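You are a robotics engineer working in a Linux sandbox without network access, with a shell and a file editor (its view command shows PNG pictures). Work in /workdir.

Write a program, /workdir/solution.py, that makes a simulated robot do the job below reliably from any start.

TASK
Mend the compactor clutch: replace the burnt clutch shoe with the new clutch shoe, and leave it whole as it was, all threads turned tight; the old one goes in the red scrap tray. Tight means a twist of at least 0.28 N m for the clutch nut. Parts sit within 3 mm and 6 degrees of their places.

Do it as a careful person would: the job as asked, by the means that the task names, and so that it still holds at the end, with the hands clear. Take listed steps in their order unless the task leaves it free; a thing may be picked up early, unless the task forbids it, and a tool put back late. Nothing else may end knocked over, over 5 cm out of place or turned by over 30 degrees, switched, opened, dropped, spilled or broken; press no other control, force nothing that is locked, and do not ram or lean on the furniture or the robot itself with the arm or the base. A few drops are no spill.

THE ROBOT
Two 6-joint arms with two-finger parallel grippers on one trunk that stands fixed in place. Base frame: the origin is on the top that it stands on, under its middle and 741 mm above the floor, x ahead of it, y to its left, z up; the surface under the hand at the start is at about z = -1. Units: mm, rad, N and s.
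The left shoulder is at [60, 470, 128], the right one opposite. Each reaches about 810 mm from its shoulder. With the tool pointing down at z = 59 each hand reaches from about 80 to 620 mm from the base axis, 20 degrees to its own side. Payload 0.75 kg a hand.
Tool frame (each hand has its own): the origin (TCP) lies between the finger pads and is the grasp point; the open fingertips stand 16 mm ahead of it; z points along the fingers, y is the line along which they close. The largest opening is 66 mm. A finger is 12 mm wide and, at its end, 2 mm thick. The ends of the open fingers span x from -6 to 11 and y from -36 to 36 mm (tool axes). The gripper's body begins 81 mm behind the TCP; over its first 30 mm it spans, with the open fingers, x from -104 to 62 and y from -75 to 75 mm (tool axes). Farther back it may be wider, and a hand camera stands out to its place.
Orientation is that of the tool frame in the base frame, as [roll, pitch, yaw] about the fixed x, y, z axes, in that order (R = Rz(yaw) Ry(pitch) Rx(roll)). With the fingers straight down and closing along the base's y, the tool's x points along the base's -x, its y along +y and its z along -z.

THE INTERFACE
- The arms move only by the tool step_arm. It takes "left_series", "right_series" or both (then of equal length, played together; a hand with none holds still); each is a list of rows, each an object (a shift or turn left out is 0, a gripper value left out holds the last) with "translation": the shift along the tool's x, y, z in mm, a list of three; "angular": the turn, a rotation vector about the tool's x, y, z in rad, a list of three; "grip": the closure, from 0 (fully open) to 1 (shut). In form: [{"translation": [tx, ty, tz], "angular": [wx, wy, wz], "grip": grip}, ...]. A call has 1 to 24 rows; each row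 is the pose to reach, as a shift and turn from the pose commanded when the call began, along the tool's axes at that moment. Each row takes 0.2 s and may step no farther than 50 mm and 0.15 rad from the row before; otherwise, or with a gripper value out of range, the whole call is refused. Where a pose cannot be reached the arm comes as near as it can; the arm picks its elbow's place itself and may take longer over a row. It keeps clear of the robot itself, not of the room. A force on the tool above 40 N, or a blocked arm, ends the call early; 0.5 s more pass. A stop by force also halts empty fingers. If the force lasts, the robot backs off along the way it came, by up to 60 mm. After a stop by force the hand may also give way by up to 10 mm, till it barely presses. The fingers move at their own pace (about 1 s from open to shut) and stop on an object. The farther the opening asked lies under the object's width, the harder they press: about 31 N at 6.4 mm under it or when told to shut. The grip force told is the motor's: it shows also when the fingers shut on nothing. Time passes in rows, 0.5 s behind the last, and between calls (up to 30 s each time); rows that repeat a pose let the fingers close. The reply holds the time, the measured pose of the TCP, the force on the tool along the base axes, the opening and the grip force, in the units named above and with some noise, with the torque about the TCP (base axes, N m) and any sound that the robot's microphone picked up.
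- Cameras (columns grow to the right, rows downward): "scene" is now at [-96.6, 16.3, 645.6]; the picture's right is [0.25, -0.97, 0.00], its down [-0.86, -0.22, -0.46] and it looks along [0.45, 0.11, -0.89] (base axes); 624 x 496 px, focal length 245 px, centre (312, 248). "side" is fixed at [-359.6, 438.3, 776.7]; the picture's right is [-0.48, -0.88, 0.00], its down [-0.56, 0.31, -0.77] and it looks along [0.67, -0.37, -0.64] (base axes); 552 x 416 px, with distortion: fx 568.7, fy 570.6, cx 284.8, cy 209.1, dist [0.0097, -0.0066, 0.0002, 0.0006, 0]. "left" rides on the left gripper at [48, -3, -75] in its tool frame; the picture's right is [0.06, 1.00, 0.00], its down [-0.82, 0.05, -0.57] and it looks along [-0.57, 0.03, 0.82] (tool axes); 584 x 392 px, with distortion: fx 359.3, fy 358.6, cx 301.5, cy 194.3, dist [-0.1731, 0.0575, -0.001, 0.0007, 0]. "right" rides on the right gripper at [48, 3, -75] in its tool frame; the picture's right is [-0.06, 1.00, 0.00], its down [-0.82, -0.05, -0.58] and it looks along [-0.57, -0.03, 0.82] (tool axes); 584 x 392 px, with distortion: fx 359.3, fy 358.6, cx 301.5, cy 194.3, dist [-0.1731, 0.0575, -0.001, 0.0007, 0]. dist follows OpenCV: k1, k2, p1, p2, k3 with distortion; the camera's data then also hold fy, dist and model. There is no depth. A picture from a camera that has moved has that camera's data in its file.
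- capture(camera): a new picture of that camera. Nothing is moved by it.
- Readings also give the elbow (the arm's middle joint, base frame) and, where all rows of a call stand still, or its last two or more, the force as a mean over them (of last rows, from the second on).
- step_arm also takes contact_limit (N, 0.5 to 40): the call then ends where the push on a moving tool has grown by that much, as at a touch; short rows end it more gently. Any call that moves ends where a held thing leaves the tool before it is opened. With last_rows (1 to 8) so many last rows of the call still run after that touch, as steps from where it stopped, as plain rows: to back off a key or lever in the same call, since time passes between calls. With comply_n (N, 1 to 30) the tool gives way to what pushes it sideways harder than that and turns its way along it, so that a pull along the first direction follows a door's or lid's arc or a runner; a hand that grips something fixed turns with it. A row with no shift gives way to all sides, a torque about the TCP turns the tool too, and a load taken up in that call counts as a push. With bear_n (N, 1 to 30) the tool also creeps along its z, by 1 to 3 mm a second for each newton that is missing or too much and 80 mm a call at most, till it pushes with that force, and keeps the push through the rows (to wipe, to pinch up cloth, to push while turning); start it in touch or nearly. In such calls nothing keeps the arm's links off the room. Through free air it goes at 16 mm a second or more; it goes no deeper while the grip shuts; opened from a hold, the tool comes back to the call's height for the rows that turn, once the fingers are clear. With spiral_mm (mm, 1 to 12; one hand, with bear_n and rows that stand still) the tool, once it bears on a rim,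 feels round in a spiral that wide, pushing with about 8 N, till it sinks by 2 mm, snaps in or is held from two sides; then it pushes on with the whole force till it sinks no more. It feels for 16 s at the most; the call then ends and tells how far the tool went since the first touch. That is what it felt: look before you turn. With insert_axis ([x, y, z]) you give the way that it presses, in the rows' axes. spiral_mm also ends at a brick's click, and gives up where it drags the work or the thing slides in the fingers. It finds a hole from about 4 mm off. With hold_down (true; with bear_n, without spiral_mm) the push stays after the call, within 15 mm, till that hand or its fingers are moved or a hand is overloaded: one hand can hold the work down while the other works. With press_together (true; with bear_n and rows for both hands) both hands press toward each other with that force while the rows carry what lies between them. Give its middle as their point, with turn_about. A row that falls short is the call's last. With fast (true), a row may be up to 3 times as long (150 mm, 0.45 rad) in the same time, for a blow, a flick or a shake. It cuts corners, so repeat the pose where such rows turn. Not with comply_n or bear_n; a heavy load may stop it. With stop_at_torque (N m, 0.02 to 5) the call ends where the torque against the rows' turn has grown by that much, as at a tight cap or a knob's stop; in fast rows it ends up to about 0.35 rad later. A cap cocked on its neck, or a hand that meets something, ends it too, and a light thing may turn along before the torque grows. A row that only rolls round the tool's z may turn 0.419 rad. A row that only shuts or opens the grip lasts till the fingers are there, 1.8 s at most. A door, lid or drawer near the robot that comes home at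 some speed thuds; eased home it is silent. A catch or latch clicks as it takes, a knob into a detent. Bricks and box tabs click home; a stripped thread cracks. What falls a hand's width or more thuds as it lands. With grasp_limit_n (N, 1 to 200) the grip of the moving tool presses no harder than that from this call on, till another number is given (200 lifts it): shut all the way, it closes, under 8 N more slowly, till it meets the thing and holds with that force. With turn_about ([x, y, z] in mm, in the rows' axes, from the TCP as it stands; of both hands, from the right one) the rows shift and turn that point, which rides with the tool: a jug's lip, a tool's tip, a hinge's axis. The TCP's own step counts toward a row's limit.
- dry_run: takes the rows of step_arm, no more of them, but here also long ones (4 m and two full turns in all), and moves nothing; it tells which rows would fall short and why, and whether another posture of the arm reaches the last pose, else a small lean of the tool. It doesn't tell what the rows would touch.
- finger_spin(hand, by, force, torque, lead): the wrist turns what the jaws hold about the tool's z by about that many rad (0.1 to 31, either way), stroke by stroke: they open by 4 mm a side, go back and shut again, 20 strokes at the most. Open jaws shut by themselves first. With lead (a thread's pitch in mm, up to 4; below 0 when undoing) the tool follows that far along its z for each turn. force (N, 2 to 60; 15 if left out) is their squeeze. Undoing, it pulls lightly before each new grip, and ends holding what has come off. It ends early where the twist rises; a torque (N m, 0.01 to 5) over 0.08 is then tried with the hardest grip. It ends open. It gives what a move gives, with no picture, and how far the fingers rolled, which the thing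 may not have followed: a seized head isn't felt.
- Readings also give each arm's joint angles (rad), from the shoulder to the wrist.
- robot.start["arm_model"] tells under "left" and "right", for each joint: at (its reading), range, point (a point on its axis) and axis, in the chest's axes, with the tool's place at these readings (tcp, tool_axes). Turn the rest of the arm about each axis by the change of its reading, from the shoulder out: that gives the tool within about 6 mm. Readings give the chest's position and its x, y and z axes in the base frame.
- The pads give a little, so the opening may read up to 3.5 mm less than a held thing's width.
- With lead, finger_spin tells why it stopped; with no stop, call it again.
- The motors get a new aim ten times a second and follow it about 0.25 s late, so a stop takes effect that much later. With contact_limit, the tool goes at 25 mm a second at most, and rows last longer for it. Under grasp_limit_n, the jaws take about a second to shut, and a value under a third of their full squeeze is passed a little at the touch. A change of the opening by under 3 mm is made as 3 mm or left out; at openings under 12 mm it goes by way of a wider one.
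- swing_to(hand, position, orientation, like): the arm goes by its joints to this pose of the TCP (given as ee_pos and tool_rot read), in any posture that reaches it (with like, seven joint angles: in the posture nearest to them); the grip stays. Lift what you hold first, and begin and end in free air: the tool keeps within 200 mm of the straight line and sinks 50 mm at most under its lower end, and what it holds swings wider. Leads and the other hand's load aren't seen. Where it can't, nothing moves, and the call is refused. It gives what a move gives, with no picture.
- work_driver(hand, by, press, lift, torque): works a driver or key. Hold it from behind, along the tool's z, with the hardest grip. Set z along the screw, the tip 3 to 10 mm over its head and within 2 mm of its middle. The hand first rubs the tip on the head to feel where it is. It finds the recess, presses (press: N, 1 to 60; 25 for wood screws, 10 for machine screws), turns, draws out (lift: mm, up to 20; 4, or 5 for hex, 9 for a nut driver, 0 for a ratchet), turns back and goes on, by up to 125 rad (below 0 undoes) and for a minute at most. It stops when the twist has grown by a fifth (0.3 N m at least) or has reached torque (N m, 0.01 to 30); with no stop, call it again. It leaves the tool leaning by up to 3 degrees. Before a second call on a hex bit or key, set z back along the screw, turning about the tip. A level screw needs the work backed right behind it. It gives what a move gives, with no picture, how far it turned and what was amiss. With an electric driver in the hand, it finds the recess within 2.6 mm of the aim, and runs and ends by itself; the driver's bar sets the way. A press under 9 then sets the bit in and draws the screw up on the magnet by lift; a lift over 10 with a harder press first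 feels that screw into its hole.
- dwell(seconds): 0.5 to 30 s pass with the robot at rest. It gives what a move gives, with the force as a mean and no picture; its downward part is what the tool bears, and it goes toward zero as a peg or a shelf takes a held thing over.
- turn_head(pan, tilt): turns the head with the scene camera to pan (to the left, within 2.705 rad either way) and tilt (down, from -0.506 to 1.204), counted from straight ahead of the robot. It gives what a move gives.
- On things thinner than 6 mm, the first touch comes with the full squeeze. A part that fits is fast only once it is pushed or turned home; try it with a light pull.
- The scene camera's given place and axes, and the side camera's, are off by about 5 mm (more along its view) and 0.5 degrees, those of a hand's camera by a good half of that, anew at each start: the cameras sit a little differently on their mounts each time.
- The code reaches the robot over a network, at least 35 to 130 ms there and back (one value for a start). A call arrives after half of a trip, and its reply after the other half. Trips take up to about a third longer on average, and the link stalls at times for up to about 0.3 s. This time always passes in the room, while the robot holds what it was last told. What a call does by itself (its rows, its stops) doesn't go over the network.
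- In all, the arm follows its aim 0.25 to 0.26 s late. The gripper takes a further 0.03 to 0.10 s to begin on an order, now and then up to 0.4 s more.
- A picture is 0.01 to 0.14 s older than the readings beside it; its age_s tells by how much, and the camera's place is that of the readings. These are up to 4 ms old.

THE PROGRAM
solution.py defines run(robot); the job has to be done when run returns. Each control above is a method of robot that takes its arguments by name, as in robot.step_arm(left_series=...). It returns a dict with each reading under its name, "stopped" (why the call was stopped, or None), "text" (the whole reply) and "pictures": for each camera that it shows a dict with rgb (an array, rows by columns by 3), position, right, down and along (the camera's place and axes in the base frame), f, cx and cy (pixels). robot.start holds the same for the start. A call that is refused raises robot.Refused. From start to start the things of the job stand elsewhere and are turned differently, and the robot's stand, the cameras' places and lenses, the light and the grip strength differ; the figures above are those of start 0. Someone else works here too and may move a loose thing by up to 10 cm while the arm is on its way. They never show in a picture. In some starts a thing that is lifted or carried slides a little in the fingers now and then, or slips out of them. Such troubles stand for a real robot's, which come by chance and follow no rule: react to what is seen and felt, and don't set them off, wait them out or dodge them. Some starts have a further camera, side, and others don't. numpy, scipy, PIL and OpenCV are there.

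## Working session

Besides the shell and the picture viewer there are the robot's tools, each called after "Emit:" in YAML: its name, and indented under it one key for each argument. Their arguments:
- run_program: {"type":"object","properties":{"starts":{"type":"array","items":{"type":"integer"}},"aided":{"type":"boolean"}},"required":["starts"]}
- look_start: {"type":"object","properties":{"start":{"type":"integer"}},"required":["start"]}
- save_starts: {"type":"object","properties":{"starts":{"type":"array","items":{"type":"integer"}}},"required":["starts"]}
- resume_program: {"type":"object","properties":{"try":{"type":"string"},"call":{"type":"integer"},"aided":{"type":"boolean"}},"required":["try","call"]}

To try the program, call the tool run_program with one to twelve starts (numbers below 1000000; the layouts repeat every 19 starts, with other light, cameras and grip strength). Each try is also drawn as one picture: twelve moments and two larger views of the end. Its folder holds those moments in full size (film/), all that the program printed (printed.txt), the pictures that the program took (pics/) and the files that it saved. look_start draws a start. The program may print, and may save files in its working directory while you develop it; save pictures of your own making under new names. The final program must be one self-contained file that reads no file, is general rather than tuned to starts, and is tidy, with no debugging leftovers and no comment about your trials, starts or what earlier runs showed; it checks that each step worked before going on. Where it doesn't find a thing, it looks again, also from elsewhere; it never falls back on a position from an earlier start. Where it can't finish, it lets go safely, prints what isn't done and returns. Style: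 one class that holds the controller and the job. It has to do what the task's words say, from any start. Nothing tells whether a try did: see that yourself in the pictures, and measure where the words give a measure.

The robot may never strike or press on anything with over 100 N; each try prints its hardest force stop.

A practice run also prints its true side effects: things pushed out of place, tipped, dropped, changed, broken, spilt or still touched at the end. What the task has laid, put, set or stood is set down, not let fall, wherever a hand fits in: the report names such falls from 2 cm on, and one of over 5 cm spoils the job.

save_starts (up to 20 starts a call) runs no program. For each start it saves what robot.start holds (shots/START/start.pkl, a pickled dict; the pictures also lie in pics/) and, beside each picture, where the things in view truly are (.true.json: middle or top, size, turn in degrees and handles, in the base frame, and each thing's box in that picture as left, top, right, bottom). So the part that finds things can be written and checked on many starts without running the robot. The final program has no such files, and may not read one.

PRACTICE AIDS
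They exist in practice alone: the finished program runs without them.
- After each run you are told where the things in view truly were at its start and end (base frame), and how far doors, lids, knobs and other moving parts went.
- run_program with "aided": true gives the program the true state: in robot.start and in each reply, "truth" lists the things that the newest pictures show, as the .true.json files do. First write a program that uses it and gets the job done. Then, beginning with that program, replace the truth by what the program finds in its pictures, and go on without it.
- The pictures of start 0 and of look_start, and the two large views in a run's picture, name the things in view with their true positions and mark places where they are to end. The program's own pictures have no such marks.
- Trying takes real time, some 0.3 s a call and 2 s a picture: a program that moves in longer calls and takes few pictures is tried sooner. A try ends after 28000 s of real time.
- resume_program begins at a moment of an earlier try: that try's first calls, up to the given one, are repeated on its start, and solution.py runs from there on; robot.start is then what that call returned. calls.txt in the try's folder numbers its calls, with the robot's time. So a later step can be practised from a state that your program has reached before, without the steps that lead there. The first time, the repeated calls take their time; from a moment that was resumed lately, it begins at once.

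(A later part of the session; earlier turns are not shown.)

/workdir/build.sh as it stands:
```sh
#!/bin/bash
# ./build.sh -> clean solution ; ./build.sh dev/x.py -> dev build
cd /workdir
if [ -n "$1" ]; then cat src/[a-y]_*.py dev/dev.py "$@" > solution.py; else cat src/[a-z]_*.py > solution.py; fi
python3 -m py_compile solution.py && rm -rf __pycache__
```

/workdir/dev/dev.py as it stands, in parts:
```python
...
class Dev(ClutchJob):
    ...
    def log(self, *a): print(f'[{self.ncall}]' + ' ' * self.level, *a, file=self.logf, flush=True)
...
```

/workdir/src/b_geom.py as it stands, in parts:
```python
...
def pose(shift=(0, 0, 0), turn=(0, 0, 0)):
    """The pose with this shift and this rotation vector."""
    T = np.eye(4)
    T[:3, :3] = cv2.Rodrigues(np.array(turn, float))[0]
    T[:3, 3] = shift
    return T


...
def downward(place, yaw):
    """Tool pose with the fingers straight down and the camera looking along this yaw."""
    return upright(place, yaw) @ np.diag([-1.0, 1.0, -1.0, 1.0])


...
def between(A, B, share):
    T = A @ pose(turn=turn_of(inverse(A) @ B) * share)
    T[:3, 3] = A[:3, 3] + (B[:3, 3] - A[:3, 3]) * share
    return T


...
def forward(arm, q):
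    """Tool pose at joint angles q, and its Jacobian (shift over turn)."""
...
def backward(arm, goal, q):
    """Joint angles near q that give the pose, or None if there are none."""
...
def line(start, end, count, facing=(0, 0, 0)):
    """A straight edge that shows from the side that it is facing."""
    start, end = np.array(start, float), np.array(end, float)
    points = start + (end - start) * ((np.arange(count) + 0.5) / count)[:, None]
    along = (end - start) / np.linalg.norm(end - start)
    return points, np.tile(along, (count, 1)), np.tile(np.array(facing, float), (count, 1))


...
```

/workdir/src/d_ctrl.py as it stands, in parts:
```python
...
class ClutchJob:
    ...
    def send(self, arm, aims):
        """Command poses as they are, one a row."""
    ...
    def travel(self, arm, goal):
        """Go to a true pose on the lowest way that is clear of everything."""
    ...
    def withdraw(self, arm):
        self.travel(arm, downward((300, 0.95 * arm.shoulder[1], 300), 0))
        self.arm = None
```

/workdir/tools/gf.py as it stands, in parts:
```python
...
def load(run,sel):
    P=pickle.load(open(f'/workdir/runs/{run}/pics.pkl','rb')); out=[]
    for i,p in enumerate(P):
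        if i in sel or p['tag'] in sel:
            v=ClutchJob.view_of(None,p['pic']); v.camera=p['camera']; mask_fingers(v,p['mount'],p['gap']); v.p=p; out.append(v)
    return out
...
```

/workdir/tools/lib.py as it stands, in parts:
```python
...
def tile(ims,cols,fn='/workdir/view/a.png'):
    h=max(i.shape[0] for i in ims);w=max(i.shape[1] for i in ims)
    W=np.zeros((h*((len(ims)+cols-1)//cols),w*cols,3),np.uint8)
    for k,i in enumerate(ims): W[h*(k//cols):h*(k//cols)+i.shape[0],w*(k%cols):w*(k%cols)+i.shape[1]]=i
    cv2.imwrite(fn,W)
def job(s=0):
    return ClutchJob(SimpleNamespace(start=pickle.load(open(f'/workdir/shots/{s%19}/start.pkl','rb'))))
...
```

```bash
cd /workdir && cat > tools/lg.sh <<'EOF'
#!/bin/bash
# lg.sh run from to [exclude-regex] [width]
awk -F'[][]' -v a=$2 -v b=$3 '$2>=a && $2<=b' /workdir/runs/$1/log.txt | grep -vE "${4:-travel|> find|MARK}" | sed -e 's/ -> None//' -e 's/  */ /g' | cut -c1-${5:-150}
EOF
chmod +x tools/lg.sh; tools/lg.sh 026_start9 170 223; echo; tools/lg.sh 026_start6 440 490; echo;  tools/lg.sh 026_start6 673 838 "travel|> find|MARK|let_go|settle" 110
```

```text
[170] see sheave sup 0.84 n 152 [-158.1 -137.2 -0.4] y0.1 t0.5 TRUE [-157. -140. 0.] y-61.0 t0
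[170] where sheave -> on the table | r [-167.4 -189.8 87.5] t0.1 F[ 0.7 2.1 -0.3] Tz0.0 gap65.9/0.0
[172] see drum sup 0.91 n 234 [ 0.4 0.4 48.4] y89.5 t0.4 TRUE [ 0. 0. 49.] y-89.0 t0
[172] where drum -> on the clutch | r [-31.6 -62.8 199.5] t0.7 F[-1.4 -2.3 -1. ] Tz0.03 gap65.9/0.0
[173] plan drum on the table -> (right <[ 2.6 -1.5 57. ] y150 t0.0> on the table [ 0. -148. -10.35]) | r [-31.6 -62.8 199.5] t0.7 F[-1.4 -2.3 -1. ] Tz
[173] > take drum <[ 2.6 -1.5 57. ] y150 t0.0>
[177] see drum sup 0.83 n 122 [ 0.3 0.4 48.7] y87.5 t0.4 TRUE [ 0. 0. 49.] y-89.0 t0
[178] settle x1 miss 0.81 | r [ 1.6 3. 130. ] t0.4 F[-0.4 1.5 0.2] Tz0.0 gap44.0/0.1
[179] settle x0 miss 0.96 | r [ 2.1 3.8 106.7] t0.4 F[ 0.7 -0.2 1.3] Tz0.02 gap44.0/0.1
[180] grasp drum | r [ 2.4 3.6 106.5] t0.4 F[-0.2 1.7 4. ] Tz0.03 gap29.7/32.5
[208] slide to (88.25) -> 86.82 | r [ 2.3 4.4 193.3] t0.1 F[-0.9 0.5 -6.1] Tz0.02 gap29.7/32.8 part[ 0.6 1.3 135.5]
[208] > put on the table [ 0. -148. -10.35]
[212] see drum sup 0.27 n 36 [-247.2 -91.9 13.7] y59.8 t3.0 TRUE [-238. -91. 3.] y-112.0 t0
[214] slide to (-9) -> 9.35 | r [-235.9 -86.5 67.2] t0.3 F[-0.2 -3.7 9.2] Tz-0.02 gap29.5/32.6 part[-238.7 -88.3 9.3]
[214] TROUBLE in put something is under the drum | r [-235.9 -86.5 67.2] t0.3 F[-0.2 -3.7 9.2] Tz-0.02 gap29.5/32.6 part[-238.7 -88.3 9.3]
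[216] slide to (8.00) -> 6.77 | r [-235.6 -87.7 74. ] t0.2 F[-0.1 1.3 -6.5] Tz0.0 gap29.5/32.6 part[-238.4 -89.9 16.1]
[217] > put on the table [ 260. -304. -10.35]
[221] see drum sup 0.33 n 44 [ 20.4 -244.9 9.5] y50.1 t1.9 TRUE [ 23. -245. 3.] y-112.0 t0
[223] slide to (-9) -> 8.87 | r [ 24.9 -241.8 66.8] t0.3 F[-4. -3.4 11. ] Tz0.0 gap29.5/32.4 part[ 22.1 -243.7 8.9]
[223] TROUBLE in put something is under the drum | r [ 24.9 -241.8 66.8] t0.3 F[-4. -3.4 11. ] Tz0.0 gap29.5/32.4 part[ 22.1 -243.7 8.9]

[444] slide to (-4 [0. 0. 0.]) -> 31.22 | r [ 1.6 4.1 137.9] t0.5 F[ 0.2 0.2 -3.8] Tz0.02 gap29.9/21.0 part[ 1. 1.7 80.2]
[446] slide to (35.22 [1.8 0. 0. ]) -> 37.13 | r [ 2.5 3.9 143.8] t0.2 F[ 0.5 0.9 -4. ] Tz-0.01 gap29.9/21.7 part[ 1.6 1.3 86.1]
[449] slide to (-4 [1.8 0. 0. ]) -> 33.43 | r [ 3.2 4. 140.1] t0.3 F[-0.5 0. -3.6] Tz-0.02 gap29.9/21.1 part[ 2.5 1.5 82.4]
[450] slide to (37.43 [-1.33 1.22 0. ]) -> 37.39 | r [ -0.7 3.5 144. ] t0.3 F[ 0.6 0.4 -6.3] Tz0.03 gap29.9/20.6 part[-1.7 0.4 86.4]
[455] slide to (-4 [-1.33 1.22 0. ]) -> 32.01 | r [ 0.5 5.5 138.7] t0.5 F[-0.2 -0.9 -3.6] Tz0.01 gap29.9/21.0 part[-0.2 3.2 81. ]
[458] slide to (36.01 [ 0.16 -1.79 0. ]) -> 34.20 | r [ 0.8 0.4 140.8] t0.4 F[-0.3 0.4 -6.5] Tz0.0 gap29.9/21.1 part[-0.3 -2.8 83.2]
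[462] slide to (-4 [ 0.16 -1.79 0. ]) -> 27.52 | r [ 1.2 2.5 134.2] t0.3 F[-0.5 -0.1 -3.2] Tz0.01 gap29.9/20.7 part[ 0.4 0. 76.5]
[464] slide to (31.52 [1.1 1.43 0. ]) -> 33.54 | r [ 2.7 4.8 140.2] t0.2 F[-1.1 -0.1 -4.1] Tz-0.03 gap29.9/20.8 part[ 2. 2.2 82.5]
[468] slide to (-4 [1.1 1.43 0. ]) -> 29.91 | r [ 2.9 5.5 136.6] t0.5 F[-0.6 -0.4 -2.5] Tz0.02 gap29.9/21.1 part[ 2.3 3.1 78.9]
[469] slide to (33.91 [-1.77 -0.31 0. ]) -> 32.88 | r [ -1.1 3.3 139.5] t0.1 F[ 0.5 1.2 -5.4] Tz0.0 gap29.9/21.1 part[-2. 0.4 81.9]
[475] slide to (-4 [-1.77 -0.31 0. ]) -> 21.71 | r [ 0.5 3.5 128.4] t0.5 F[ 0.7 -0.6 -3.9] Tz-0.02 gap29.9/21.8 part[-0.1 1.2 70.7]
[478] slide to (25.71 [ 1.52 -0.97 0. ]) -> 27.32 | r [ 1.5 3.3 134. ] t0.2 F[-0.6 2.6 1. ] Tz0.0 gap29.9/21.1 part[ 0.6 0.7 76.3]
[479] slide to (-4 [ 1.52 -0.97 0. ]) -> 27.21 | r [ 1.5 3.3 133.8] t0.3 F[-2.1 0.2 0.9] Tz0.01 gap29.9/21.0 part[ 0.6 0.8 76.2]
[481] slide to (31.21 [-0.47 1.74 0. ]) -> 33.64 | r [ 1.1 5. 140.3] t0.2 F[-0.6 -0.2 -4.3] Tz-0.01 gap29.9/21.4 part[ 0.3 2.4 82.6]
[486] slide to (-4 [-0.47 1.74 0. ]) -> 28.34 | r [ 1.1 5.2 135. ] t0.2 F[ 0.3 -0.3 0.2] Tz0.0 gap29.9/20.9 part[ 0.4 2.6 77.3]
[486] TROUBLE in insert the drum does not go home | r [ 1.1 5.2 135. ] t0.2 F[ 0.3 -0.3 0.2] Tz0.0 gap29.9/20.9 part[ 0.4 2.6 77.3]

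[673] see washer sup 0.87 n 93 [ -0.4 0.1 108.7] y102.0 t0.5 TRUE [ 0. 0. 109.] y-78.0 t0
[673] where washer -> on the clutch | r [-21.1 -37.6 172.8] t0.2 F[2. 3.6 0.9] Tz0.02 gap66.0/0.2
[675] see nut sup 1.00 n 118 [-117.9 -91.6 1.3] y0.2 t0.4 TRUE [-118. -91. 0.] y61.0 t0
[675] where nut -> on the table | r [-127.5 -124. 56.7] t0.6 F[1.2 2.2 0.5] Tz0.02 gap66.0/0.1
[675] plan nut on the clutch -> (right <[ 0. 0. 17.3] y-90 t0.0> on the clutch None) | r [-127.5 -124. 56.7] t
[675] > take nut <[ 0. 0. 17.3] y-90 t0.0>
[679] see nut sup 0.99 n 107 [-117.7 -91.6 1.1] y0.0 t0.8 TRUE [-118. -91. 0.] y61.0 t0
[682] grasp nut | r [-118.3 -91.1 18.6] t0.6 F[0.1 0.9 2.9] Tz0.03 gap18.2/21.5
[683] slide to (8.00) -> 7.58 | r [-118.1 -91.2 26.2] t0.4 F[-0.2 0. -1.5] Tz0.0 gap18.2/21.1 part[-117.4 -91.
[683] > put on the clutch None
[687] see nut sup 0.97 n 83 [ -0.6 0.6 136.9] y-18.0 t0.7 TRUE [ 0. 1. 136.] y43.0 t1
[687] held [-0.68 0.03 18.12] t0.7 change [-0.94 0.69 0.61] [ 0.95 -0.17 -0.08]
[687] > start_thread <[266.4 -23.8 107.1] y-18 t0.0>
[695] turn_nut 5.60 -> -0.33 | r [ 0.1 0.9 144.4] t0.2 F[-0.1 -2. 8.5] Tz0.05 gap18.2/21.2 part[ 0.1 0.2 126.3
[704] see nut sup 0.50 n 54 [ 0.4 0.3 116.8] y120.7 t0.8 TRUE [ 0. 0. 126.] y-126.0 t0
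[704] see nut sup 0.47 n 56 [ 0.8 -0.9 121. ] y117.3 t0.8 TRUE [ 0. 0. 126.] y-126.0 t0
[704] see nut sup 0.97 n 114 [ -0.2 -0.1 126.3] y115.3 t0.3 TRUE [ 0. 0. 126.] y-126.0 t0
[704] where nut -> on the clutch | r [-19.8 -30.9 181. ] t0.2 F[ 1.4 1.5 -0.5] Tz0.0 gap66.0/0.0
[704] plan nut on the clutch -> (right <[ 0. 0. 17.3] y150 t0.0> on the clutch None) | r [-19.8 -30.9 181. ] t
[707] > run_down 
[709] see nut sup 0.91 n 98 [ 0.7 0.3 126.6] y112.6 t0.3 TRUE [ 0. 0. 126.] y-126.0 t0
[714] grasp nut | r [ 0.2 0.3 144.5] t0.2 F[-0.7 -0.9 -0.7] Tz0.0 gap18.2/20.7
[716] turn_nut 5.22 -> 0.25 | r [ -0. 0.5 143.3] t0.2 F[ 1.5 1.1 -0.6] Tz0.04 gap18.2/20.7
[720] see nut sup 0.94 n 102 [ 0.7 0.1 125.2] y174.5 t0.2 TRUE [ 0. 0. 124.] y-65.0 t0
[722] grasp nut | r [ 0.2 0.3 142.5] t0.3 F[ 0.2 1.3 -0.5] Tz0.05 gap18.2/21.3
[724] turn_nut 5.27 -> -0.05 | r [ 0.3 0.5 140.9] t0.4 F[ 0.8 0.1 -0.3] Tz0.03 gap18.2/21.1
[728] see nut sup 0.93 n 100 [ 0.9 0.2 123.7] y-126.3 t0.2 TRUE [ 0. 0. 123.] y-6.0 t0
[730] grasp nut | r [ 1.2 0.5 141.1] t0.4 F[ 0.3 -0.6 -0.2] Tz-0.03 gap18.2/20.7
[732] turn_nut 5.24 -> -0.06 | r [ 0.3 1.3 139.6] t0.4 F[-0.3 0.8 0. ] Tz0.02 gap18.2/21.3
[736] see nut sup 0.93 n 100 [ 0.7 -0. 121.8] y-66.0 t0.2 TRUE [ 0. 0. 121.] y55.0 t0
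[739] grasp nut | r [ 1. 0.6 138.9] t0.2 F[-0.8 -2.2 0.5] Tz0.0 gap18.2/21.2
[741] turn_nut 5.25 -> 0.04 | r [ 0.2 0.8 137.5] t0.1 F[ 0.9 0.8 -2.2] Tz0.03 gap18.2/21.6
[745] see nut sup 0.98 n 106 [ 0.6 0.1 120.2] y-6.6 t0.2 TRUE [ 0. 0. 120.] y114.0 t0
[750] grasp nut | r [ -0.7 -0.2 137.5] t0.1 F[-1.1 -2. 0.8] Tz0.04 gap18.2/20.8
[752] turn_nut 5.23 -> -0.13 | r [ -0.1 -0.5 135.9] t0.1 F[0.5 2. 2. ] Tz0.07 gap18.2/20.6
[756] see nut sup 0.98 n 100 [ 0.6 0.1 118.9] y53.9 t0.2 TRUE [ 0. 0. 118.] y175.0 t0
[758] grasp nut | r [ 0.6 0.4 135.9] t0.1 F[ 0.7 1.1 -0.9] Tz-0.04 gap18.2/20.8
[760] turn_nut 5.25 -> 0.16 | r [ 0.1 0.5 134.6] t0.2 F[ 0.4 -0.8 -1.4] Tz0.05 gap18.2/20.3
[764] see nut sup 0.94 n 93 [ 0.7 0.2 117.5] y114.0 t0.2 TRUE [ 0. 0. 117.] y-125.0 t0
[766] grasp nut | r [ -0.1 0.1 134.9] t0.1 F[-1. -0.6 0.8] Tz-0.01 gap18.2/20.9
[768] !! step_arm stopped in row 4 (right hand): the torque grew by the amount asked; the commanded pose is no
[768] turn_nut 5.25 -> -0.06 | r [ 0.8 -0.1 134.8] t0.0 F[1.1 0.1 0.3] Tz-0.29 gap18.4/20.7
[770] > pull_tight 
[782] see nut sup 0.98 n 95 [ 0.3 -0.4 117.1] y79.0 t0.1 TRUE [ 0. 0. 117.] y-160.0 t0
[788] grasp nut | r [ -0.6 3.1 135.5] t0.2 F[-0.2 -4.2 -0.8] Tz-0.01 gap18.4/21.1
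[790] turn_nut 0.03 -> 0.00 | r [ -0.6 3.1 135.5] t0.2 F[ 0. 1.8 -1. ] Tz0.29 gap18.4/20.8
[791] turn_nut 0.03 -> 0.01 | r [ -0.5 3.2 135.5] t0.3 F[ 1.8 1.9 -0.6] Tz0.35 gap18.4/20.7
[792] turn_nut 0.03 -> 0.02 | r [ -0.5 3.3 135.5] t0.3 F[1.5 1.8 0. ] Tz0.37 gap18.4/21.5
[793] turn_nut 0.03 -> 0.00 | r [ -0.4 3.4 135.5] t0.3 F[1.1 1.9 0.6] Tz0.32 gap18.9/20.9
[794] turn_nut 0.03 -> 0.01 | r [ -0.3 3.5 135.5] t0.3 F[2.2 1.8 1.5] Tz0.3 gap19.1/20.7
[795] turn_nut 0.03 -> 0.00 | r [ -0.2 3.6 135.5] t0.3 F[ 1.6 1.6 -0.3] Tz0.28 gap19.3/20.6
[798] see nut sup 0.90 n 88 [ 0.3 -0.5 117.5] y77.0 t0.1 TRUE [ 0. 0. 117.] y-162.0 t0
[800] grasp nut | r [ -1. 3.6 135.1] t0.0 F[-2.2 -2.1 0. ] Tz-0.03 gap18.4/21.1
[802] turn_nut 0.03 -> 0.00 | r [ -0.9 3.6 135.1] t0.0 F[ 0.9 0.7 -0.2] Tz0.28 gap18.4/20.6
[803] turn_nut 0.03 -> 0.01 | r [ -0.8 3.5 135.1] t0.1 F[ 0.2 1. -0.5] Tz0.39 gap18.4/20.8
[804] turn_nut 0.03 -> -0.09 | r [ -0.7 3.6 135. ] t0.0 F[ 1.1 0.7 -0.9] Tz0.35 gap18.9/20.9
[805] turn_nut 0.03 -> 0.00 | r [ -0.6 3.7 135. ] t0.1 F[1.7 2. 0.9] Tz0.32 gap18.9/20.9
[806] turn_nut 0.03 -> 0.01 | r [ -0.5 3.8 135. ] t0.2 F[2.4 2.1 0.7] Tz0.31 gap19.1/20.9
[807] turn_nut 0.03 -> 0.01 | r [ -0.5 3.9 135. ] t0.2 F[2. 1.9 0. ] Tz0.3 gap19.3/20.8
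[810] see nut sup 0.90 n 89 [ 0.1 -0.6 117.7] y75.5 t0.1 TRUE [ 0. 0. 117.] y-163.0 t0
[814] grasp nut | r [ -0.9 3.7 134.3] t0.1 F[1.1 2.1 0.1] Tz0.02 gap18.4/21.2
[816] turn_nut 0.03 -> 0.00 | r [ -0.8 3.6 134.3] t0.1 F[ 0.7 0.2 -1. ] Tz0.3 gap18.4/21.0
[817] turn_nut 0.03 -> 0.01 | r [ -0.7 3.5 134.3] t0.0 F[ 0.1 0.6 -0.3] Tz0.35 gap18.6/20.8
[818] turn_nut 0.03 -> 0.00 | r [ -0.6 3.4 134.3] t0.1 F[ 1.7 -1.4 -2.3] Tz0.37 gap18.9/21.0
[819] turn_nut 0.03 -> 0.02 | r [ -0.5 3.7 134.3] t0.1 F[ 1.5 -0.2 2.5] Tz0.3 gap19.1/20.9
[820] turn_nut 0.03 -> 0.02 | r [ -0.4 3.5 134.3] t0.2 F[2.2 0.7 0.8] Tz0.31 gap19.3/21.2
[823] see nut sup 0.94 n 92 [ 0.3 -0.6 117.4] y75.6 t0.1 TRUE [ 0. 0. 117.] y-164.0 t0
[826] grasp nut | r [ -0.9 3.7 133.9] t0.2 F[1.3 1.5 2.8] Tz-0.03 gap18.4/21.2
[828] turn_nut 0.03 -> 0.00 | r [ -0.9 3.8 133.9] t0.2 F[ 1.6 1.6 -0.1] Tz0.29 gap18.4/21.3
[829] turn_nut 0.03 -> 0.02 | r [ -0.8 3.7 133.9] t0.2 F[ 0.2 0.3 -0.6] Tz0.39 gap18.4/20.9
[830] turn_nut 0.03 -> -0.00 | r [ -0.7 3.9 133.9] t0.1 F[ 0.7 -0.1 0.7] Tz0.32 gap18.9/20.7
[831] turn_nut 0.03 -> 0.01 | r [ -0.6 3.7 133.9] t0.2 F[ 1. -0.9 -0.1] Tz0.35 gap18.9/21.1
[832] turn_nut 0.03 -> 0.02 | r [ -0.5 3.7 133.9] t0.2 F[ 1.5 0.1 -0.6] Tz0.29 gap19.1/21.0
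[833] turn_nut 0.03 -> -0.19 | r [ -0.3 3.7 133.7] t0.3 F[ 0.6 0.3 -1. ] Tz0.33 gap19.6/21.4
[838] END real 1087 cpu 29
```

```bash
cd /workdir && cat >> tools/lib.py <<'EOF'
def trace(run):
    out=[]; f=open(f'/workdir/runs/{run}/p/trace.bin','rb')
    while True:
        try: out.append(SimpleNamespace(**pickle.load(f)))
        except EOFError: return out
EOF
cat > /tmp/t.py <<'EOF'
exec(open('/workdir/tools/lib.py').read())
np.set_printoptions(precision=1,suppress=True,linewidth=200)
for t in trace('026_start6'):
    if 418<=t.call<=462:
        print(t.call,t.by[:6],t.n,'dq',(t.q-t.q0)[1:3]*1e3,'want',(t.goal-t.q0)[1:3]*1e3,'q-aim',(t.q-t.aim)[1:3]*1e3,'c',t.lag[1:3,0]*1e3,'f',t.lag[1:3,1]*1e3,'err',t.err,'Fz',t.F[2],t.w)
EOF
python3 /tmp/t.py
```

```text
418 slide 3 dq [1.7 1.2] want [-0.6 16. ] q-aim [ 32.9 -19.9] c [23.8 -1.3] f [12.3  3.8] err [0.7 1.5 3.3] Fz -5.1 6.0
419 slide 3 dq [-0.9  7.2] want [-2.4 19.1] q-aim [ 37.6 -16.9] c [23.8 -1.3] f [12.3  3.8] err [-0.1  2.1  2.8] Fz -3.9 6.0
420 slide 3 dq [0.8 7.1] want [-1.8 18. ] q-aim [ 38.7 -15.9] c [23.8 -1.3] f [12.3  3.8] err [0.6 1.1 2. ] Fz -4.4 6.0
421 slide 3 dq [-1.9 10.2] want [-2.8 19.7] q-aim [ 37.  -14.6] c [23.8 -1.3] f [12.3  3.8] err [0.9 1.5 2.4] Fz -3.9 6.0
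422 slide 3 dq [1.7 2.2] want [-1.  16.7] q-aim [ 38.3 -19.7] c [23.8 -1.3] f [12.3  3.8] err [0.6 1.2 3. ] Fz -3.8 6.0
423 slide 3 dq [-0.7 16.8] want [-2.8 19.6] q-aim [38.2 -7.9] c [23.8 -1.3] f [12.3  3.8] err [-0.1  0.7 -0.2] Fz -3.6 6.0
424 slide 3 dq [-1.8 22.3] want [-2.  18.4] q-aim [35.6 -1.1] c [23.8 -1.3] f [12.3  3.8] err [-0.1  0.6 -1.3] Fz -5.6 6.0
425 slide 3 dq [ 0.5 13.4] want [ 0.3 14.6] q-aim [21.  -6.3] c [23.8 -1.3] f [12.3  3.8] err [ 0.4 -0.4  0.2] Fz -4.5 6.0
426 slide 3 dq [-0.5 14.2] want [ 0.4 14.3] q-aim [18.3 -5.2] c [23.8 -1.3] f [12.3  3.8] err [1.1 1.  0.5] Fz -3.2 6.0
427 slide 3 dq [1.8 7.7] want [ 1.7 12.2] q-aim [11.6 -9.6] c [23.8 -1.3] f [12.3  3.8] err [0.7 0.6 1.3] Fz -5.0 6.0
428 slide 3 dq [-1.4 18. ] want [ 0.7 13.9] q-aim [13.6 -0.9] c [23.8 -1.3] f [12.3  3.8] err [ 0.5  0.4 -0.2] Fz -3.8 6.0
429 slide 3 dq [1.4 3.7] want [3.5 9.2] q-aim [  9.4 -10.6] c [23.8 -1.3] f [12.3  3.8] err [0.8 0.5 2.7] Fz -3.4 6.0
430 slide 3 dq [-0.2  3.6] want [ 2.8 10.5] q-aim [  8.6 -12. ] c [23.8 -1.3] f [12.3  3.8] err [0.6 0.9 3.5] Fz -4.0 6.0
431 slide 3 dq [-0.1  2.8] want [3.3 9.7] q-aim [  8.2 -11.9] c [23.8 -1.3] f [12.3  3.8] err [0.7 1.  3.7] Fz -4.0 6.0
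432 slide 3 dq [0.6 6.3] want [3.7 9.1] q-aim [ 8.5 -7.9] c [23.8 -1.3] f [12.3  3.8] err [0.6 0.8 2.3] Fz -3.9 6.0
433 slide 3 dq [-0.9  6.6] want [3.9 8.7] q-aim [ 6.8 -7.2] c [23.8 -1.3] f [12.3  3.8] err [0.4 0.7 3. ] Fz -4.0 6.0
434 slide 3 dq [ 1.  -0.9] want [5.4 6.2] q-aim [  7.1 -12.2] c [23.8 -1.3] f [12.3  3.8] err [0.5 0.9 4.3] Fz -4.5 6.0
435 slide 3 dq [  0.9 -11.4] want [  1.4 -15.7] q-aim [21.2  6.8] c [23.8 -1.3] f [12.3  3.8] err [-0.5 -1.4 -1. ] Fz -5.9 6.0
436 slide 3 dq [0.1 2.9] want [ 2.4 10.9] q-aim [  9.3 -13.2] c [23.8 -1.3] f [12.3  3.8] err [0.5 1.2 3.5] Fz -3.7 6.0
437 slide 3 dq [0.6 2.8] want [ 2.7 10.7] q-aim [  9.4 -13. ] c [23.8 -1.3] f [12.3  3.8] err [0.6 1.2 3.4] Fz -2.9 6.0
438 slide 3 dq [1.1 6.3] want [ 2.5 10.9] q-aim [10.1 -9.7] c [23.8 -1.3] f [12.3  3.8] err [0.5 0.8 2.1] Fz -4.3 6.0
439 slide 3 dq [0.3 4. ] want [ 2.5 11. ] q-aim [  9.3 -12.1] c [23.8 -1.3] f [12.3  3.8] err [0.8 1.5 3.2] Fz -4.6 6.0
440 slide 3 dq [0.  3.3] want [ 2.8 10.5] q-aim [  8.8 -12.3] c [23.8 -1.3] f [12.3  3.8] err [1.  1.3 3.5] Fz -3.6 6.0
441 slide 3 dq [-1.  6.] want [3.2 9.8] q-aim [ 7.3 -8.9] c [23.8 -1.3] f [12.3  3.8] err [0.5 1.1 3.2] Fz -4.2 6.0
442 slide 3 dq [0.9 2.9] want [4.8 7.2] q-aim [ 7.6 -9.3] c [23.8 -1.3] f [12.3  3.8] err [0.6 0.7 3.2] Fz -4.0 6.0
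443 slide 3 dq [1.6 0. ] want [4.6 7.6] q-aim [  8.6 -12.6] c [23.8 -1.3] f [12.3  3.8] err [0.5 1.1 3.7] Fz -3.9 6.0
444 slide 3 dq [-0.6  3.1] want [3.4 9.6] q-aim [  7.5 -11.5] c [23.8 -1.3] f [12.3  3.8] err [0.7 1.2 3.9] Fz -3.8 6.0
445 slide 3 dq [  1.3 -21.4] want [  3.4 -19. ] q-aim [22.1  0.2] c [23.8 -1.3] f [12.3  3.8] err [ 0.  -0.7  1.8] Fz -5.5 6.0
446 slide 3 dq [ 0.4 -1.2] want [2.2 2.3] q-aim [ 9.8 -8.6] c [23.8 -1.3] f [12.3  3.8] err [-0.2  1.   1.9] Fz -4.0 6.0
447 slide 3 dq [1.  2.9] want [ 2.8 10.5] q-aim [  9.8 -12.7] c [23.8 -1.3] f [12.3  3.8] err [0.5 1.1 3.1] Fz -4.6 6.0
448 slide 3 dq [0.2 5.6] want [ 2.4 11.2] q-aim [  9.4 -10.7] c [23.8 -1.3] f [12.3  3.8] err [0.4 0.8 2.7] Fz -3.9 6.0
449 slide 3 dq [-0.1  1.8] want [ 2.9 10.3] q-aim [  8.5 -13.5] c [23.8 -1.3] f [12.3  3.8] err [0.5 1.1 4. ] Fz -3.6 6.0
450 slide 3 dq [ -1.3 -11.1] want [ -1.2 -11.4] q-aim [36.   2.9] c [23.8 -1.3] f [12.3  3.8] err [-0.3 -0.6 -0.1] Fz -6.3 6.0
451 slide 3 dq [0.7 3.3] want [ 1.9 11.8] q-aim [ 10.3 -13.6] c [23.8 -1.3] f [12.3  3.8] err [0.6 1.9 3.2] Fz -4.1 6.0
452 slide 3 dq [-0.1  5.5] want [ 1.8 12.2] q-aim [  9.6 -11.7] c [23.8 -1.3] f [12.3  3.8] err [0.7 1.2 2.9] Fz -4.1 6.0
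453 slide 3 dq [-0.5  4.9] want [ 2.6 10.8] q-aim [  8.4 -10.9] c [23.8 -1.3] f [12.3  3.8] err [0.8 1.3 3.3] Fz -3.9 6.0
454 slide 3 dq [-0.   3.8] want [3.7 8.9] q-aim [  7.8 -10.3] c [23.8 -1.3] f [12.3  3.8] err [0.7 1.2 3.4] Fz -4.3 6.0
455 slide 3 dq [0.1 0.1] want [4.3 8. ] q-aim [  7.4 -13. ] c [23.8 -1.3] f [12.3  3.8] err [0.8 1.4 4.4] Fz -3.6 6.0
456 slide 3 dq [-3.8  2.1] want [-7.8 -0.4] q-aim [40.1  5. ] c [23.8 -1.3] f [12.3  3.8] err [-0.9 -0.6 -2.7] Fz -6.3 6.0
457 slide 3 dq [-2.1  0.4] want [-4.  -2.5] q-aim [38.   5.4] c [23.8 -1.3] f [12.3  3.8] err [-0.3 -0.7 -1.8] Fz -5.5 6.0
458 slide 3 dq [ 0. -0.] want [-2.  -2.9] q-aim [38.   5.4] c [23.8 -1.3] f [12.3  3.8] err [-0.3 -0.7 -1.8] Fz -6.5 6.0
459 slide 3 dq [ 1.  14.2] want [ 0.9 13.6] q-aim [14.3 -4.5] c [23.8 -1.3] f [12.3  3.8] err [ 0.5  1.  -0.2] Fz -5.0 6.0
460 slide 3 dq [-0.1  3. ] want [ 2.3 11.4] q-aim [  9.1 -13.5] c [23.8 -1.3] f [12.3  3.8] err [0.8 1.8 3.7] Fz -4.7 6.0
461 slide 3 dq [0.3 3. ] want [ 2.9 10.5] q-aim [  8.9 -12.6] c [23.8 -1.3] f [12.3  3.8] err [0.6 1.8 3.5] Fz -3.3 6.0
462 slide 3 dq [0.2 0. ] want [ 3.2 10. ] q-aim [  8.6 -15. ] c [23.8 -1.3] f [12.3  3.8] err [0.1 1.4 4.4] Fz -3.2 6.0
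```

```bash
cd /workdir && python3 -c "import matplotlib; print(matplotlib.__version__)"; cat > /tmp/t.py <<'EOF'
exec(open('/workdir/tools/lib.py').read())
np.set_printoptions(precision=2,suppress=True,linewidth=200)
def plot(x,y,c,xr,yr,t,W=310,H=230):
    im=np.full((H,W,3),255,np.uint8)
    X=lambda v:int((v-xr[0])/(xr[1]-xr[0])*W); Y=lambda v:int(H-(v-yr[0])/(yr[1]-yr[0])*H)
    for g in range(-100,101,10): cv2.line(im,(0,Y(g)),(W,Y(g)),(220,)*3 if g else (0,)*3); cv2.line(im,(X(g),0),(X(g),H),(220,)*3 if g else (0,)*3)
    for a,b,k in zip(x,y,c): cv2.circle(im,(X(np.clip(a,xr[0]+1,xr[1]-1)),Y(b)),2,k,-1)
    cv2.putText(im,t,(3,14),0,.45,(0,0,0)); cv2.rectangle(im,(0,0),(W-1,H-1),(0,0,0)); return im
ims=[]
for run,an in (('026_start0','left'),('026_start6','right'),('026_start9','right')):
    j=job(int(run.split('t')[-1])); arm=j.arms[an=='right']
    tr=[t for t in trace(run) if t.arm==an and t.aim is not None and abs(t.F[2]+t.w)<4.5 and np.hypot(*t.F[:2])<4.5]
    def feat(t):
        T,J=forward(arm,t.q); q=t.q+arm.zero
        return [1,J[2,1]/500,J[2,2]/500,t.w*J[2,1]/500,t.w*J[2,2]/500]
    A=np.array([feat(t) for t in tr]); col=[{'slide':(0,0,255),'settle':(255,0,0),'glide':(0,160,0)}.get(t.by,(0,0,0)) for t in tr]
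    for k in (0,1,2,4):
        dq=np.array([t.q[k]-t.q0[k] for t in tr])*1e3; e=np.array([t.q[k]-t.aim[k] for t in tr])*1e3
        m=(abs(dq)>2.5)&(abs(dq)<80); cols={0:[0],1:[0,1,3],2:[0,2,4],4:[0]}[k]
        c=np.linalg.lstsq(np.c_[A[m][:,cols],-np.sign(dq[m])],e[m],rcond=None)[0]; print(run,k,c,np.std(np.c_[A[m][:,cols],-np.sign(dq[m])]@c-e[m]).round(1))
        ims.append(plot(dq,-(e-A[:,cols]@c[:-1]),col,(-35,35),(-25,25),f'{run} j{k}'))
tile(ims,4)
EOF
python3 /tmp/t.py
```

```text
026_start0 0 [4.41 4.04] 4.4
026_start0 1 [-11.05 -21.71  -1.47  10.13] 4.3
026_start0 2 [ 8.39 19.92 -0.97  5.35] 5.6
026_start0 4 [ 3.01 -0.41] 5.3
026_start6 0 [-1.91  4.65] 2.6
026_start6 1 [-15.66 -28.7   -2.07  11.12] 4.8
026_start6 2 [15.31 38.81 -1.45  6.58] 4.8
026_start6 4 [4.56 0.34] 4.3
026_start9 0 [1.29 3.91] 2.0
026_start9 1 [-18.44 -26.08  -2.49   9.29] 4.0
026_start9 2 [-1.81 -8.33 -1.97  7.36] 4.2
026_start9 4 [-0.04  0.54] 3.9Traceback (most recent call last):
  File "<string>", line 1, in <module>
    import matplotlib; print(matplotlib.__version__)
    ^^^^^^^^^^^^^^^^^
ModuleNotFoundError: No module named 'matplotlib'
```

View /workdir/view/a.png

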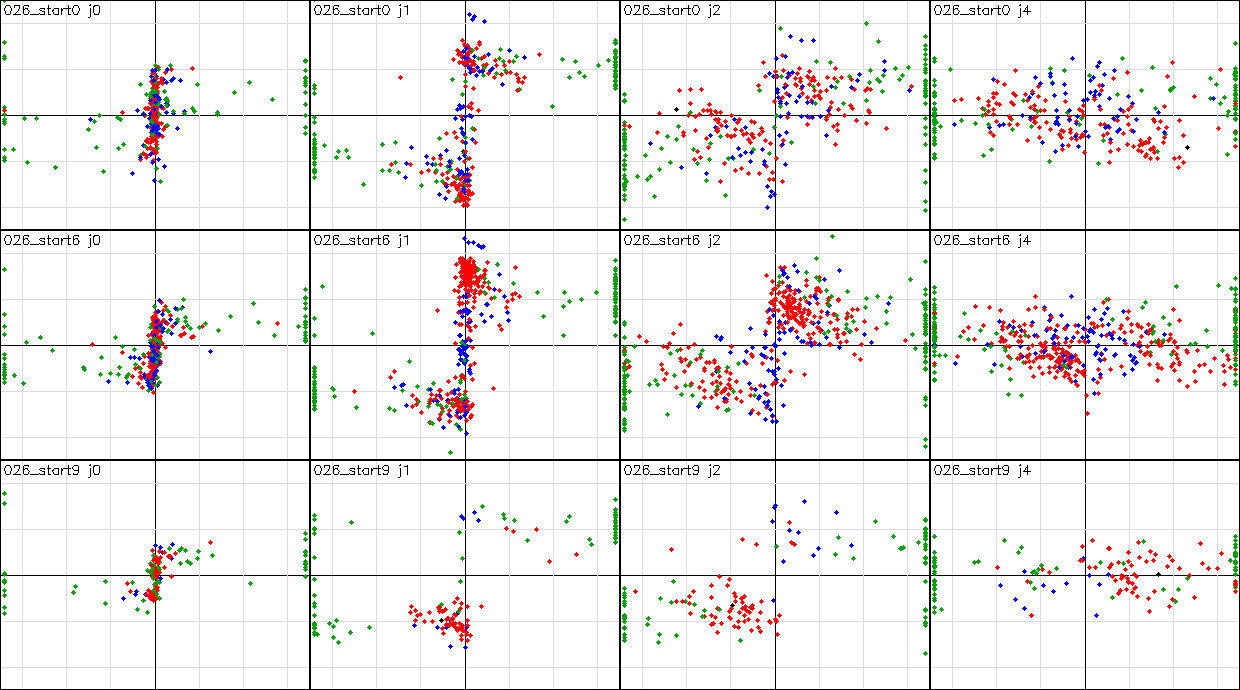

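```bash
cd /workdir && cat >> tools/lib.py <<'EOF'
def plot(x,y,c,xr,yr,t,W=310,H=230,g=10):
    im=np.full((H,W,3),255,np.uint8)
    X=lambda v:int((v-xr[0])/(xr[1]-xr[0])*W); Y=lambda v:int(H-(v-yr[0])/(yr[1]-yr[0])*H)
    for k in range(-10,11): cv2.line(im,(0,Y(g*k)),(W,Y(g*k)),(220,)*3 if k else (0,)*3)
    cv2.line(im,(X(0),0),(X(0),H),(0,)*3)
    for a,b,k in zip(x,y,c): cv2.circle(im,(X(np.clip(a,xr[0],xr[1])),Y(b)),2,k,-1)
    cv2.putText(im,t,(3,14),0,.45,(0,0,0)); cv2.rectangle(im,(0,0),(W-1,H-1),(0,0,0)); return im
EOF
cat > /tmp/t.py <<'EOF'
exec(open('/workdir/tools/lib.py').read())
np.set_printoptions(precision=1,suppress=True,linewidth=200)
j=job(6); arm=j.arms[1]
for t in trace('026_start6'):
    if 416<=t.call<=434 or 186<t.call<206:
        A=forward(arm,t.aim)[0];A0=forward(arm,t.a0)[0];T=forward(arm,t.q)[0];T0=forward(arm,t.q0)[0]
        print(t.call,t.by[:6],'daim',(t.aim-t.a0)[[1,2,4]]*1e3,'dq',(t.q-t.q0)[[1,2,4]]*1e3,'q-aim',(t.q-t.aim)[[0,1,2,4]]*1e3,'dA',(A-A0)[:3,3],'dT',(T-T0)[:3,3],'T-A',(T-A)[:3,3],'F',t.F)
EOF
python3 /tmp/t.py; sed -n 428,431p runs/026_start6/calls.txt | cut -c1-400
```

```text
187 slide daim [ -2.8 -10.8  13.7] dq [-6.7 -0.6  2.2] q-aim [-4.5 36.9 12.9  0.8] dA [-0.5 -0.   4.6] dT [ 0.  -0.2  3.5] T-A [  1.5  -4.4 -22.3] F [-0.2  0.  -7.7]
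188 slide daim [-2.  -8.4 10.4] dq [ -0.6 -19.5  23.2] q-aim [-2.1 38.3  1.9 13.5] dA [ 1.  -0.6  3.5] dT [-0.1  0.2  6.1] T-A [  0.3  -3.6 -19.7] F [-1.8 -1.3 -5.3]
189 slide daim [ -3.2 -15.3  18.5] dq [ 0.2 -7.5  9.2] q-aim [-2.2 41.7  9.7  4.3] dA [-0.1 -0.3  6.1] dT [ 0.1 -0.1  2.1] T-A [  0.5  -3.4 -23.7] F [-0.9 -1.2 -7.5]
190 slide daim [-1.  -5.4  6.4] dq [ -1.5 -10.2   4.7] q-aim [-2.7 41.1  4.9  2.6] dA [-0.5  0.1  2.1] dT [0.5 1.4 3.8] T-A [  1.6  -2.1 -22.1] F [-0.5  0.8 -6.5]
191 slide daim [-1.7 -9.9 11.5] dq [ -3.4 -13.7  21.2] q-aim [-0.8 39.4  1.  12.3] dA [ 1.  -0.6  3.8] dT [-0.3 -1.   5.8] T-A [  0.2  -2.5 -20. ] F [-0.2  0.4 -7. ]
192 slide daim [ -2.2 -15.8  18. ] dq [ -3.8 -16.8  14.5] q-aim [-3.1 37.9 -0.1  8.8] dA [-1.4  0.4  5.8] dT [0.2 0.9 6.9] T-A [  1.9  -2.  -18.9] F [ 0.   0.6 -6.1]
193 slide daim [ -2.1 -19.4  21.6] dq [  1.1 -21.3  21.3] q-aim [-0.6 41.2 -1.9  8.5] dA [ 1.3 -0.9  6.9] dT [0.5 0.3 5.8] T-A [  1.1  -0.8 -20. ] F [-0.5  0.9 -5.2]
194 slide daim [ -1.4 -17.1  18.5] dq [-2.  -7.8 12.7] q-aim [-3.1 40.6  7.4  2.7] dA [-1.6  0.4  5.8] dT [-0.6 -0.7  3.3] T-A [  2.   -1.9 -22.5] F [ 1.   0.8 -6.5]
195 slide daim [ -0.6 -10.1  10.7] dq [-1.8 -8.8 12.3] q-aim [-0.4 39.4  8.8  4.3] dA [ 1.1 -0.7  3.3] dT [-0.2 -0.6  3.5] T-A [  0.7  -1.8 -22.3] F [-0.1  1.1 -5.9]
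196 slide daim [ -0.5 -10.9  11.4] dq [ -2.7 -12.1   9. ] q-aim [-0.6 37.1  7.6  1.9] dA [-0.3 -0.   3.5] dT [0.1 0.7 5. ] T-A [  1.1  -1.1 -20.9] F [ 0.6 -0.6 -6. ]
197 slide daim [ -0.4 -15.9  16.3] dq [ -0.1 -20.5  24.8] q-aim [ 0.7 37.4  3.1 10.4] dA [ 0.6 -0.5  5. ] dT [-0.3 -0.7  6.2] T-A [  0.2  -1.3 -19.6] F [-0.1  0.5 -5.1]
198 slide daim [  0.9 -20.7  20.7] dq [  0.4 -13.1  10.4] q-aim [ 0.9 36.9 10.8  0.1] dA [-0.1 -0.2  5.8] dT [0.2 0.5 3.7] T-A [  0.5  -0.6 -21.7] F [ 0.3  0.2 -4.9]
199 slide daim [  2.4 -12.7  12.5] dq [ -2.2 -17.   16.4] q-aim [ 0.7 32.3  6.5  4. ] dA [ 0.1 -0.1  2.6] dT [ 0.1 -0.1  6.2] T-A [  0.6  -0.6 -18.1] F [-0.4 -1.  -5.8]
200 slide daim [  5.2 -22.1  21.2] dq [ -0.7 -22.3  22.9] q-aim [-0.8 26.4  6.3  5.7] dA [-0.7  0.3  4. ] dT [-0.1 -0.4  7. ] T-A [  1.2  -1.4 -15.2] F [ 0.  -1.4 -6.1]
201 slide daim [  4.6 -23.4  21.9] dq [ -1.1 -25.   20.2] q-aim [ 0.9 20.7  4.7  4. ] dA [ 0.2 -0.1  4.7] dT [-0.7  0.8  8.1] T-A [  0.2  -0.4 -11.8] F [-0.9 -2.8 -6.5]
202 slide daim [ 6.5 15.5 -5.4] dq [ 0.6  4.9 -8.5] q-aim [ 3.6 14.8 -5.8  0.9] dA [ 1.2 -1.8 -7.9] dT [ 1.2  0.4 -1.8] T-A [ 0.2  1.8 -5.6] F [ 0.3  1.7 -3.8]
203 glide daim [  7.7 -34.7  14.1] dq [  0.9 -21.1  15.3] q-aim [0.9 8.1 7.7 2.1] dA [0.2 3.9 6.7] dT [0.2 0.7 5.9] T-A [ 0.2 -1.4 -6.5] F [-1.6 -3.4 -5.9]
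204 glide daim [-631.8 1250.4 -617.7] dq [-621.9 1241.8 -622.2] q-aim [-8.1 17.9 -0.8 -2.3] dA [-151.  -175.7 -110.5] dT [-147.3 -175.2 -109. ] T-A [ 3.9 -0.9 -4.9] F [ 1.3  2.7 -5.2]
205 glide daim [ 78.8  29.6 -68.9] dq [ 57.7  31.7 -73.3] q-aim [-9.3 -3.1  1.2 -6.8] dA [ -2.3  -0.9 -29.8] dT [ -1.1   0.  -24.3] T-A [5.1 0.  0.5] F [ 0.5  0.4 -4.6]
416 settle daim [-11.6   0.    0.6] dq [ 1.2 -2.1  9. ] q-aim [-5.5 24.2 -5.1 10.9] dA [-0.4 -0.7  5.7] dT [-1.5 -0.8  0. ] T-A [  3.3  -1.3 -10.5] F [ 0.1 -0.7 -6.3]
417 settle daim [ 0.   4.5 -7.9] dq [ -0.9   6.  -19.4] q-aim [ 0.2 23.3 -3.6 -0.6] dA [ 3.  -0.5 -1.3] dT [ 1.3  2.4 -1.3] T-A [  1.6   1.6 -10.5] F [ 0.9  2.8 -3.7]
418 slide daim [ -8.   17.5 -15.5] dq [ 1.7  1.2 -1.6] q-aim [  3.4  32.9 -19.9  13.3] dA [ 1.  -1.  -1.3] dT [ 0.2  0.1 -1.2] T-A [  0.8   2.7 -10.4] F [ 1.   1.7 -5.1]
419 slide daim [-5.6  4.3 -4.1] dq [-0.9  7.2 -8. ] q-aim [  2.1  37.6 -16.9   9.4] dA [-0.8  0.   1.5] dT [-0.8  0.6 -1.7] T-A [  0.9   3.2 -13.6] F [ 1.1  2.9 -3.9]
420 slide daim [-0.2  6.1 -5.9] dq [ 0.8  7.1 -3.5] q-aim [  3.3  38.7 -15.9  11.9] dA [ 1.4 -0.6 -1.8] dT [ 0.7 -1.  -2.6] T-A [  0.1   2.8 -14.4] F [ 2.2  3.5 -4.4]
421 slide daim [-0.2  8.9 -8.6] dq [ -1.9  10.2 -12.4] q-aim [  2.4  37.  -14.6   8.1] dA [-1.4  0.7 -2.5] dT [ 0.2  0.4 -2.1] T-A [  1.7   2.5 -14. ] F [ 1.   3.9 -3.9]
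422 slide daim [ 0.4  7.2 -7.1] dq [1.7 2.2 0.3] q-aim [  5.1  38.3 -19.7  15.5] dA [ 1.4 -0.5 -2.3] dT [-0.3 -0.3 -1.5] T-A [ -0.    2.8 -13.2] F [ 1.4  3.9 -3.8]
423 slide daim [-0.5  5.  -5. ] dq [ -0.7  16.8 -12.9] q-aim [ 3.2 38.2 -7.9  7.6] dA [-0.8  0.4 -1.3] dT [-0.7 -0.5 -4.7] T-A [  0.    1.9 -16.6] F [ 2.4  4.3 -3.6]
424 slide daim [  0.8  15.6 -15.6] dq [ -1.8  22.3 -22.6] q-aim [ 1.8 35.6 -1.1  0.7] dA [ 0.3  0.1 -5.1] dT [ 0.1 -0.1 -5.8] T-A [ -0.1   1.7 -17.3] F [ 2.5  4.5 -5.6]
425 slide daim [ 15.1  18.5 -19. ] dq [  0.5  13.4 -10.3] q-aim [-0.4 21.  -6.3  9.4] dA [ -0.4   1.  -13. ] dT [ 0.5 -1.  -4.3] T-A [ 0.8 -0.3 -8.6] F [ 0.4  0.5 -4.5]
426 slide daim [  2.3  13.1 -13.8] dq [ -0.5  14.2 -22.9] q-aim [-2.  18.3 -5.2  0.3] dA [-1.5  0.8 -5. ] dT [ 0.7  1.4 -4. ] T-A [ 3.1  0.3 -7.6] F [ 1.5  3.2 -3.2]
427 slide daim [  8.4  12.1 -12.9] dq [ 1.8  7.7 -5.4] q-aim [-0.4 11.6 -9.6  7.9] dA [ 0.9 -0.1 -7.8] dT [-0.4 -0.4 -3.2] T-A [ 1.7  0.  -2.9] F [-0.1  1.1 -5. ]
428 slide daim [ -3.4   9.3 -10.1] dq [ -1.4  18.  -18.5] q-aim [-1.6 13.6 -0.9 -0.4] dA [-0.6  0.2 -1.1] dT [-0.2 -0.2 -4.7] T-A [ 2.1 -0.4 -6.5] F [ 0.1 -0.2 -3.8]
429 slide daim [  5.6  13.4 -14.8] dq [ 1.4  3.7 -5.1] q-aim [ -1.6   9.4 -10.6   9.3] dA [ 0.3  0.  -6.8] dT [ 0.3  0.1 -1.8] T-A [ 2.1 -0.3 -1.5] F [ 0.4  0.4 -3.4]
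430 slide daim [ 0.6  5.  -5.6] dq [-0.2  3.6 -5.5] q-aim [ -3.3   8.6 -12.    9.4] dA [-1.1  0.5 -1.8] dT [-0.2  0.4 -1. ] T-A [ 3.  -0.4 -0.7] F [ 0.3  0.5 -4. ]
431 slide daim [ 0.4  2.8 -3.2] dq [-0.1  2.8 -3.8] q-aim [ -0.2   8.2 -11.9   8.8] dA [ 1.4 -0.6 -1. ] dT [ 0.1  0.1 -0.8] T-A [ 1.7  0.4 -0.5] F [-0.5  0.4 -4. ]
432 slide daim [ 0.3  2.2 -2.5] dq [ 0.6  6.3 -5.9] q-aim [-0.8  8.5 -7.9  5.3] dA [-0.2  0.1 -0.8] dT [-0.1 -0.2 -2.2] T-A [ 1.8  0.  -1.9] F [-0.1  0.8 -3.9]
433 slide daim [ 0.8  6.  -6.8] dq [-0.9  6.6 -6.6] q-aim [-0.3  6.8 -7.2  5.5] dA [ 0.1 -0.  -2.2] dT [-0.2 -0.1 -1.5] T-A [ 1.5 -0.  -1.2] F [-0.2  0.8 -4. ]
434 slide daim [ 0.6  4.  -4.6] dq [ 1.  -0.9 -0. ] q-aim [  0.9   7.1 -12.2  10.1] dA [ 0.6 -0.3 -1.5] dT [ 0.1  0.2 -0.2] T-A [1.  0.4 0.1] F [ 0.3 -0.1 -4.5]
428 715.0 s step_arm
429 716.5 s step_arm
430 718.0 s step_arm
431 719.4 s step_arm
```

```bash
cd /workdir && cat > dev/y4.py <<'EOF'
def run(robot):
    j=Dev(robot); arm=j.arms[1]; j.withdraw(j.arms[0]); j.travel(arm,downward((250,-130,250),0.6))
    np.set_printoptions(precision=1)
    def go(d,n=1,hold=0):
        A=pose(d)@arm.aim; j.send(arm,[between(arm.aim,A,(k+1)/n) for k in range(n)]+[A]*hold)
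        T=forward(arm,arm.q)[0]; a=backward(arm,arm.aim,arm.q)
        j.log(d,n,hold,'T',T[:3,3],'T-A',(T-arm.aim)[:3,3],'q-aim',(arm.q-a)*1e3,'F',arm.force)
    for k in range(14): go((0,0,-1.5))
    for k in range(5): go((0,0,0))
    for k in range(10): go((0,0,-3),3)
    for k in range(8): go((0,0,-3),1,6)
    for k in range(12): go((0,0,3),3)
    for k in range(5): go((0,0,0))
    for k in range(10): go((1.5,-.8,0))
EOF
./build.sh dev/y4.py
```

```text
(no output)
```

Emit:
run_program:
  starts: [6]
  aided: true

```text
start 6: the program ran to its end; ended at 94 s after 66 calls; force stops 0; side effects: none; picture: runs/027_start6/film.png
truly, at the start (base frame, mm): clutch shoe middle [210.0, -254.0, 1.0], turned -20.0 degrees; clutch drum middle [266.0, -21.0, 70.0], turned -78.0 degrees; belt sheave middle [266.0, -21.0, 88.0], turned -78.0 degrees; cup washer middle [266.0, -21.0, 104.0], turned -78.0 degrees; clutch nut middle [266.0, -21.0, 116.0], turned -133.0 degrees; red scrap tray top [279.0, 290.0, -5.0], turned -74.0 degrees; spanner middle [417.0, -218.0, 10.0], turned -77.0 degrees; leaflet middle [560.0, -9.0, 123.0], turned -73.0 degrees; scrap tray middle [279.0, 290.0, 8.0], turned -74.0 degrees
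truly, at the end (base frame, mm): clutch shoe middle [210.0, -254.0, 1.0], turned -20.0 degrees; clutch drum middle [266.0, -21.0, 70.0], turned -78.0 degrees; belt sheave middle [266.0, -21.0, 88.0], turned -78.0 degrees; cup washer middle [266.0, -21.0, 104.0], turned -78.0 degrees; clutch nut middle [266.0, -21.0, 116.0], turned -133.0 degrees; red scrap tray top [279.0, 290.0, -5.0], turned -74.0 degrees; spanner middle [417.0, -218.0, 10.0], turned -77.0 degrees; scrap tray middle [279.0, 290.0, 8.0], turned -74.0 degrees; leaflet middle [560.0, -9.0, 123.0], turned -73.0 degrees
```

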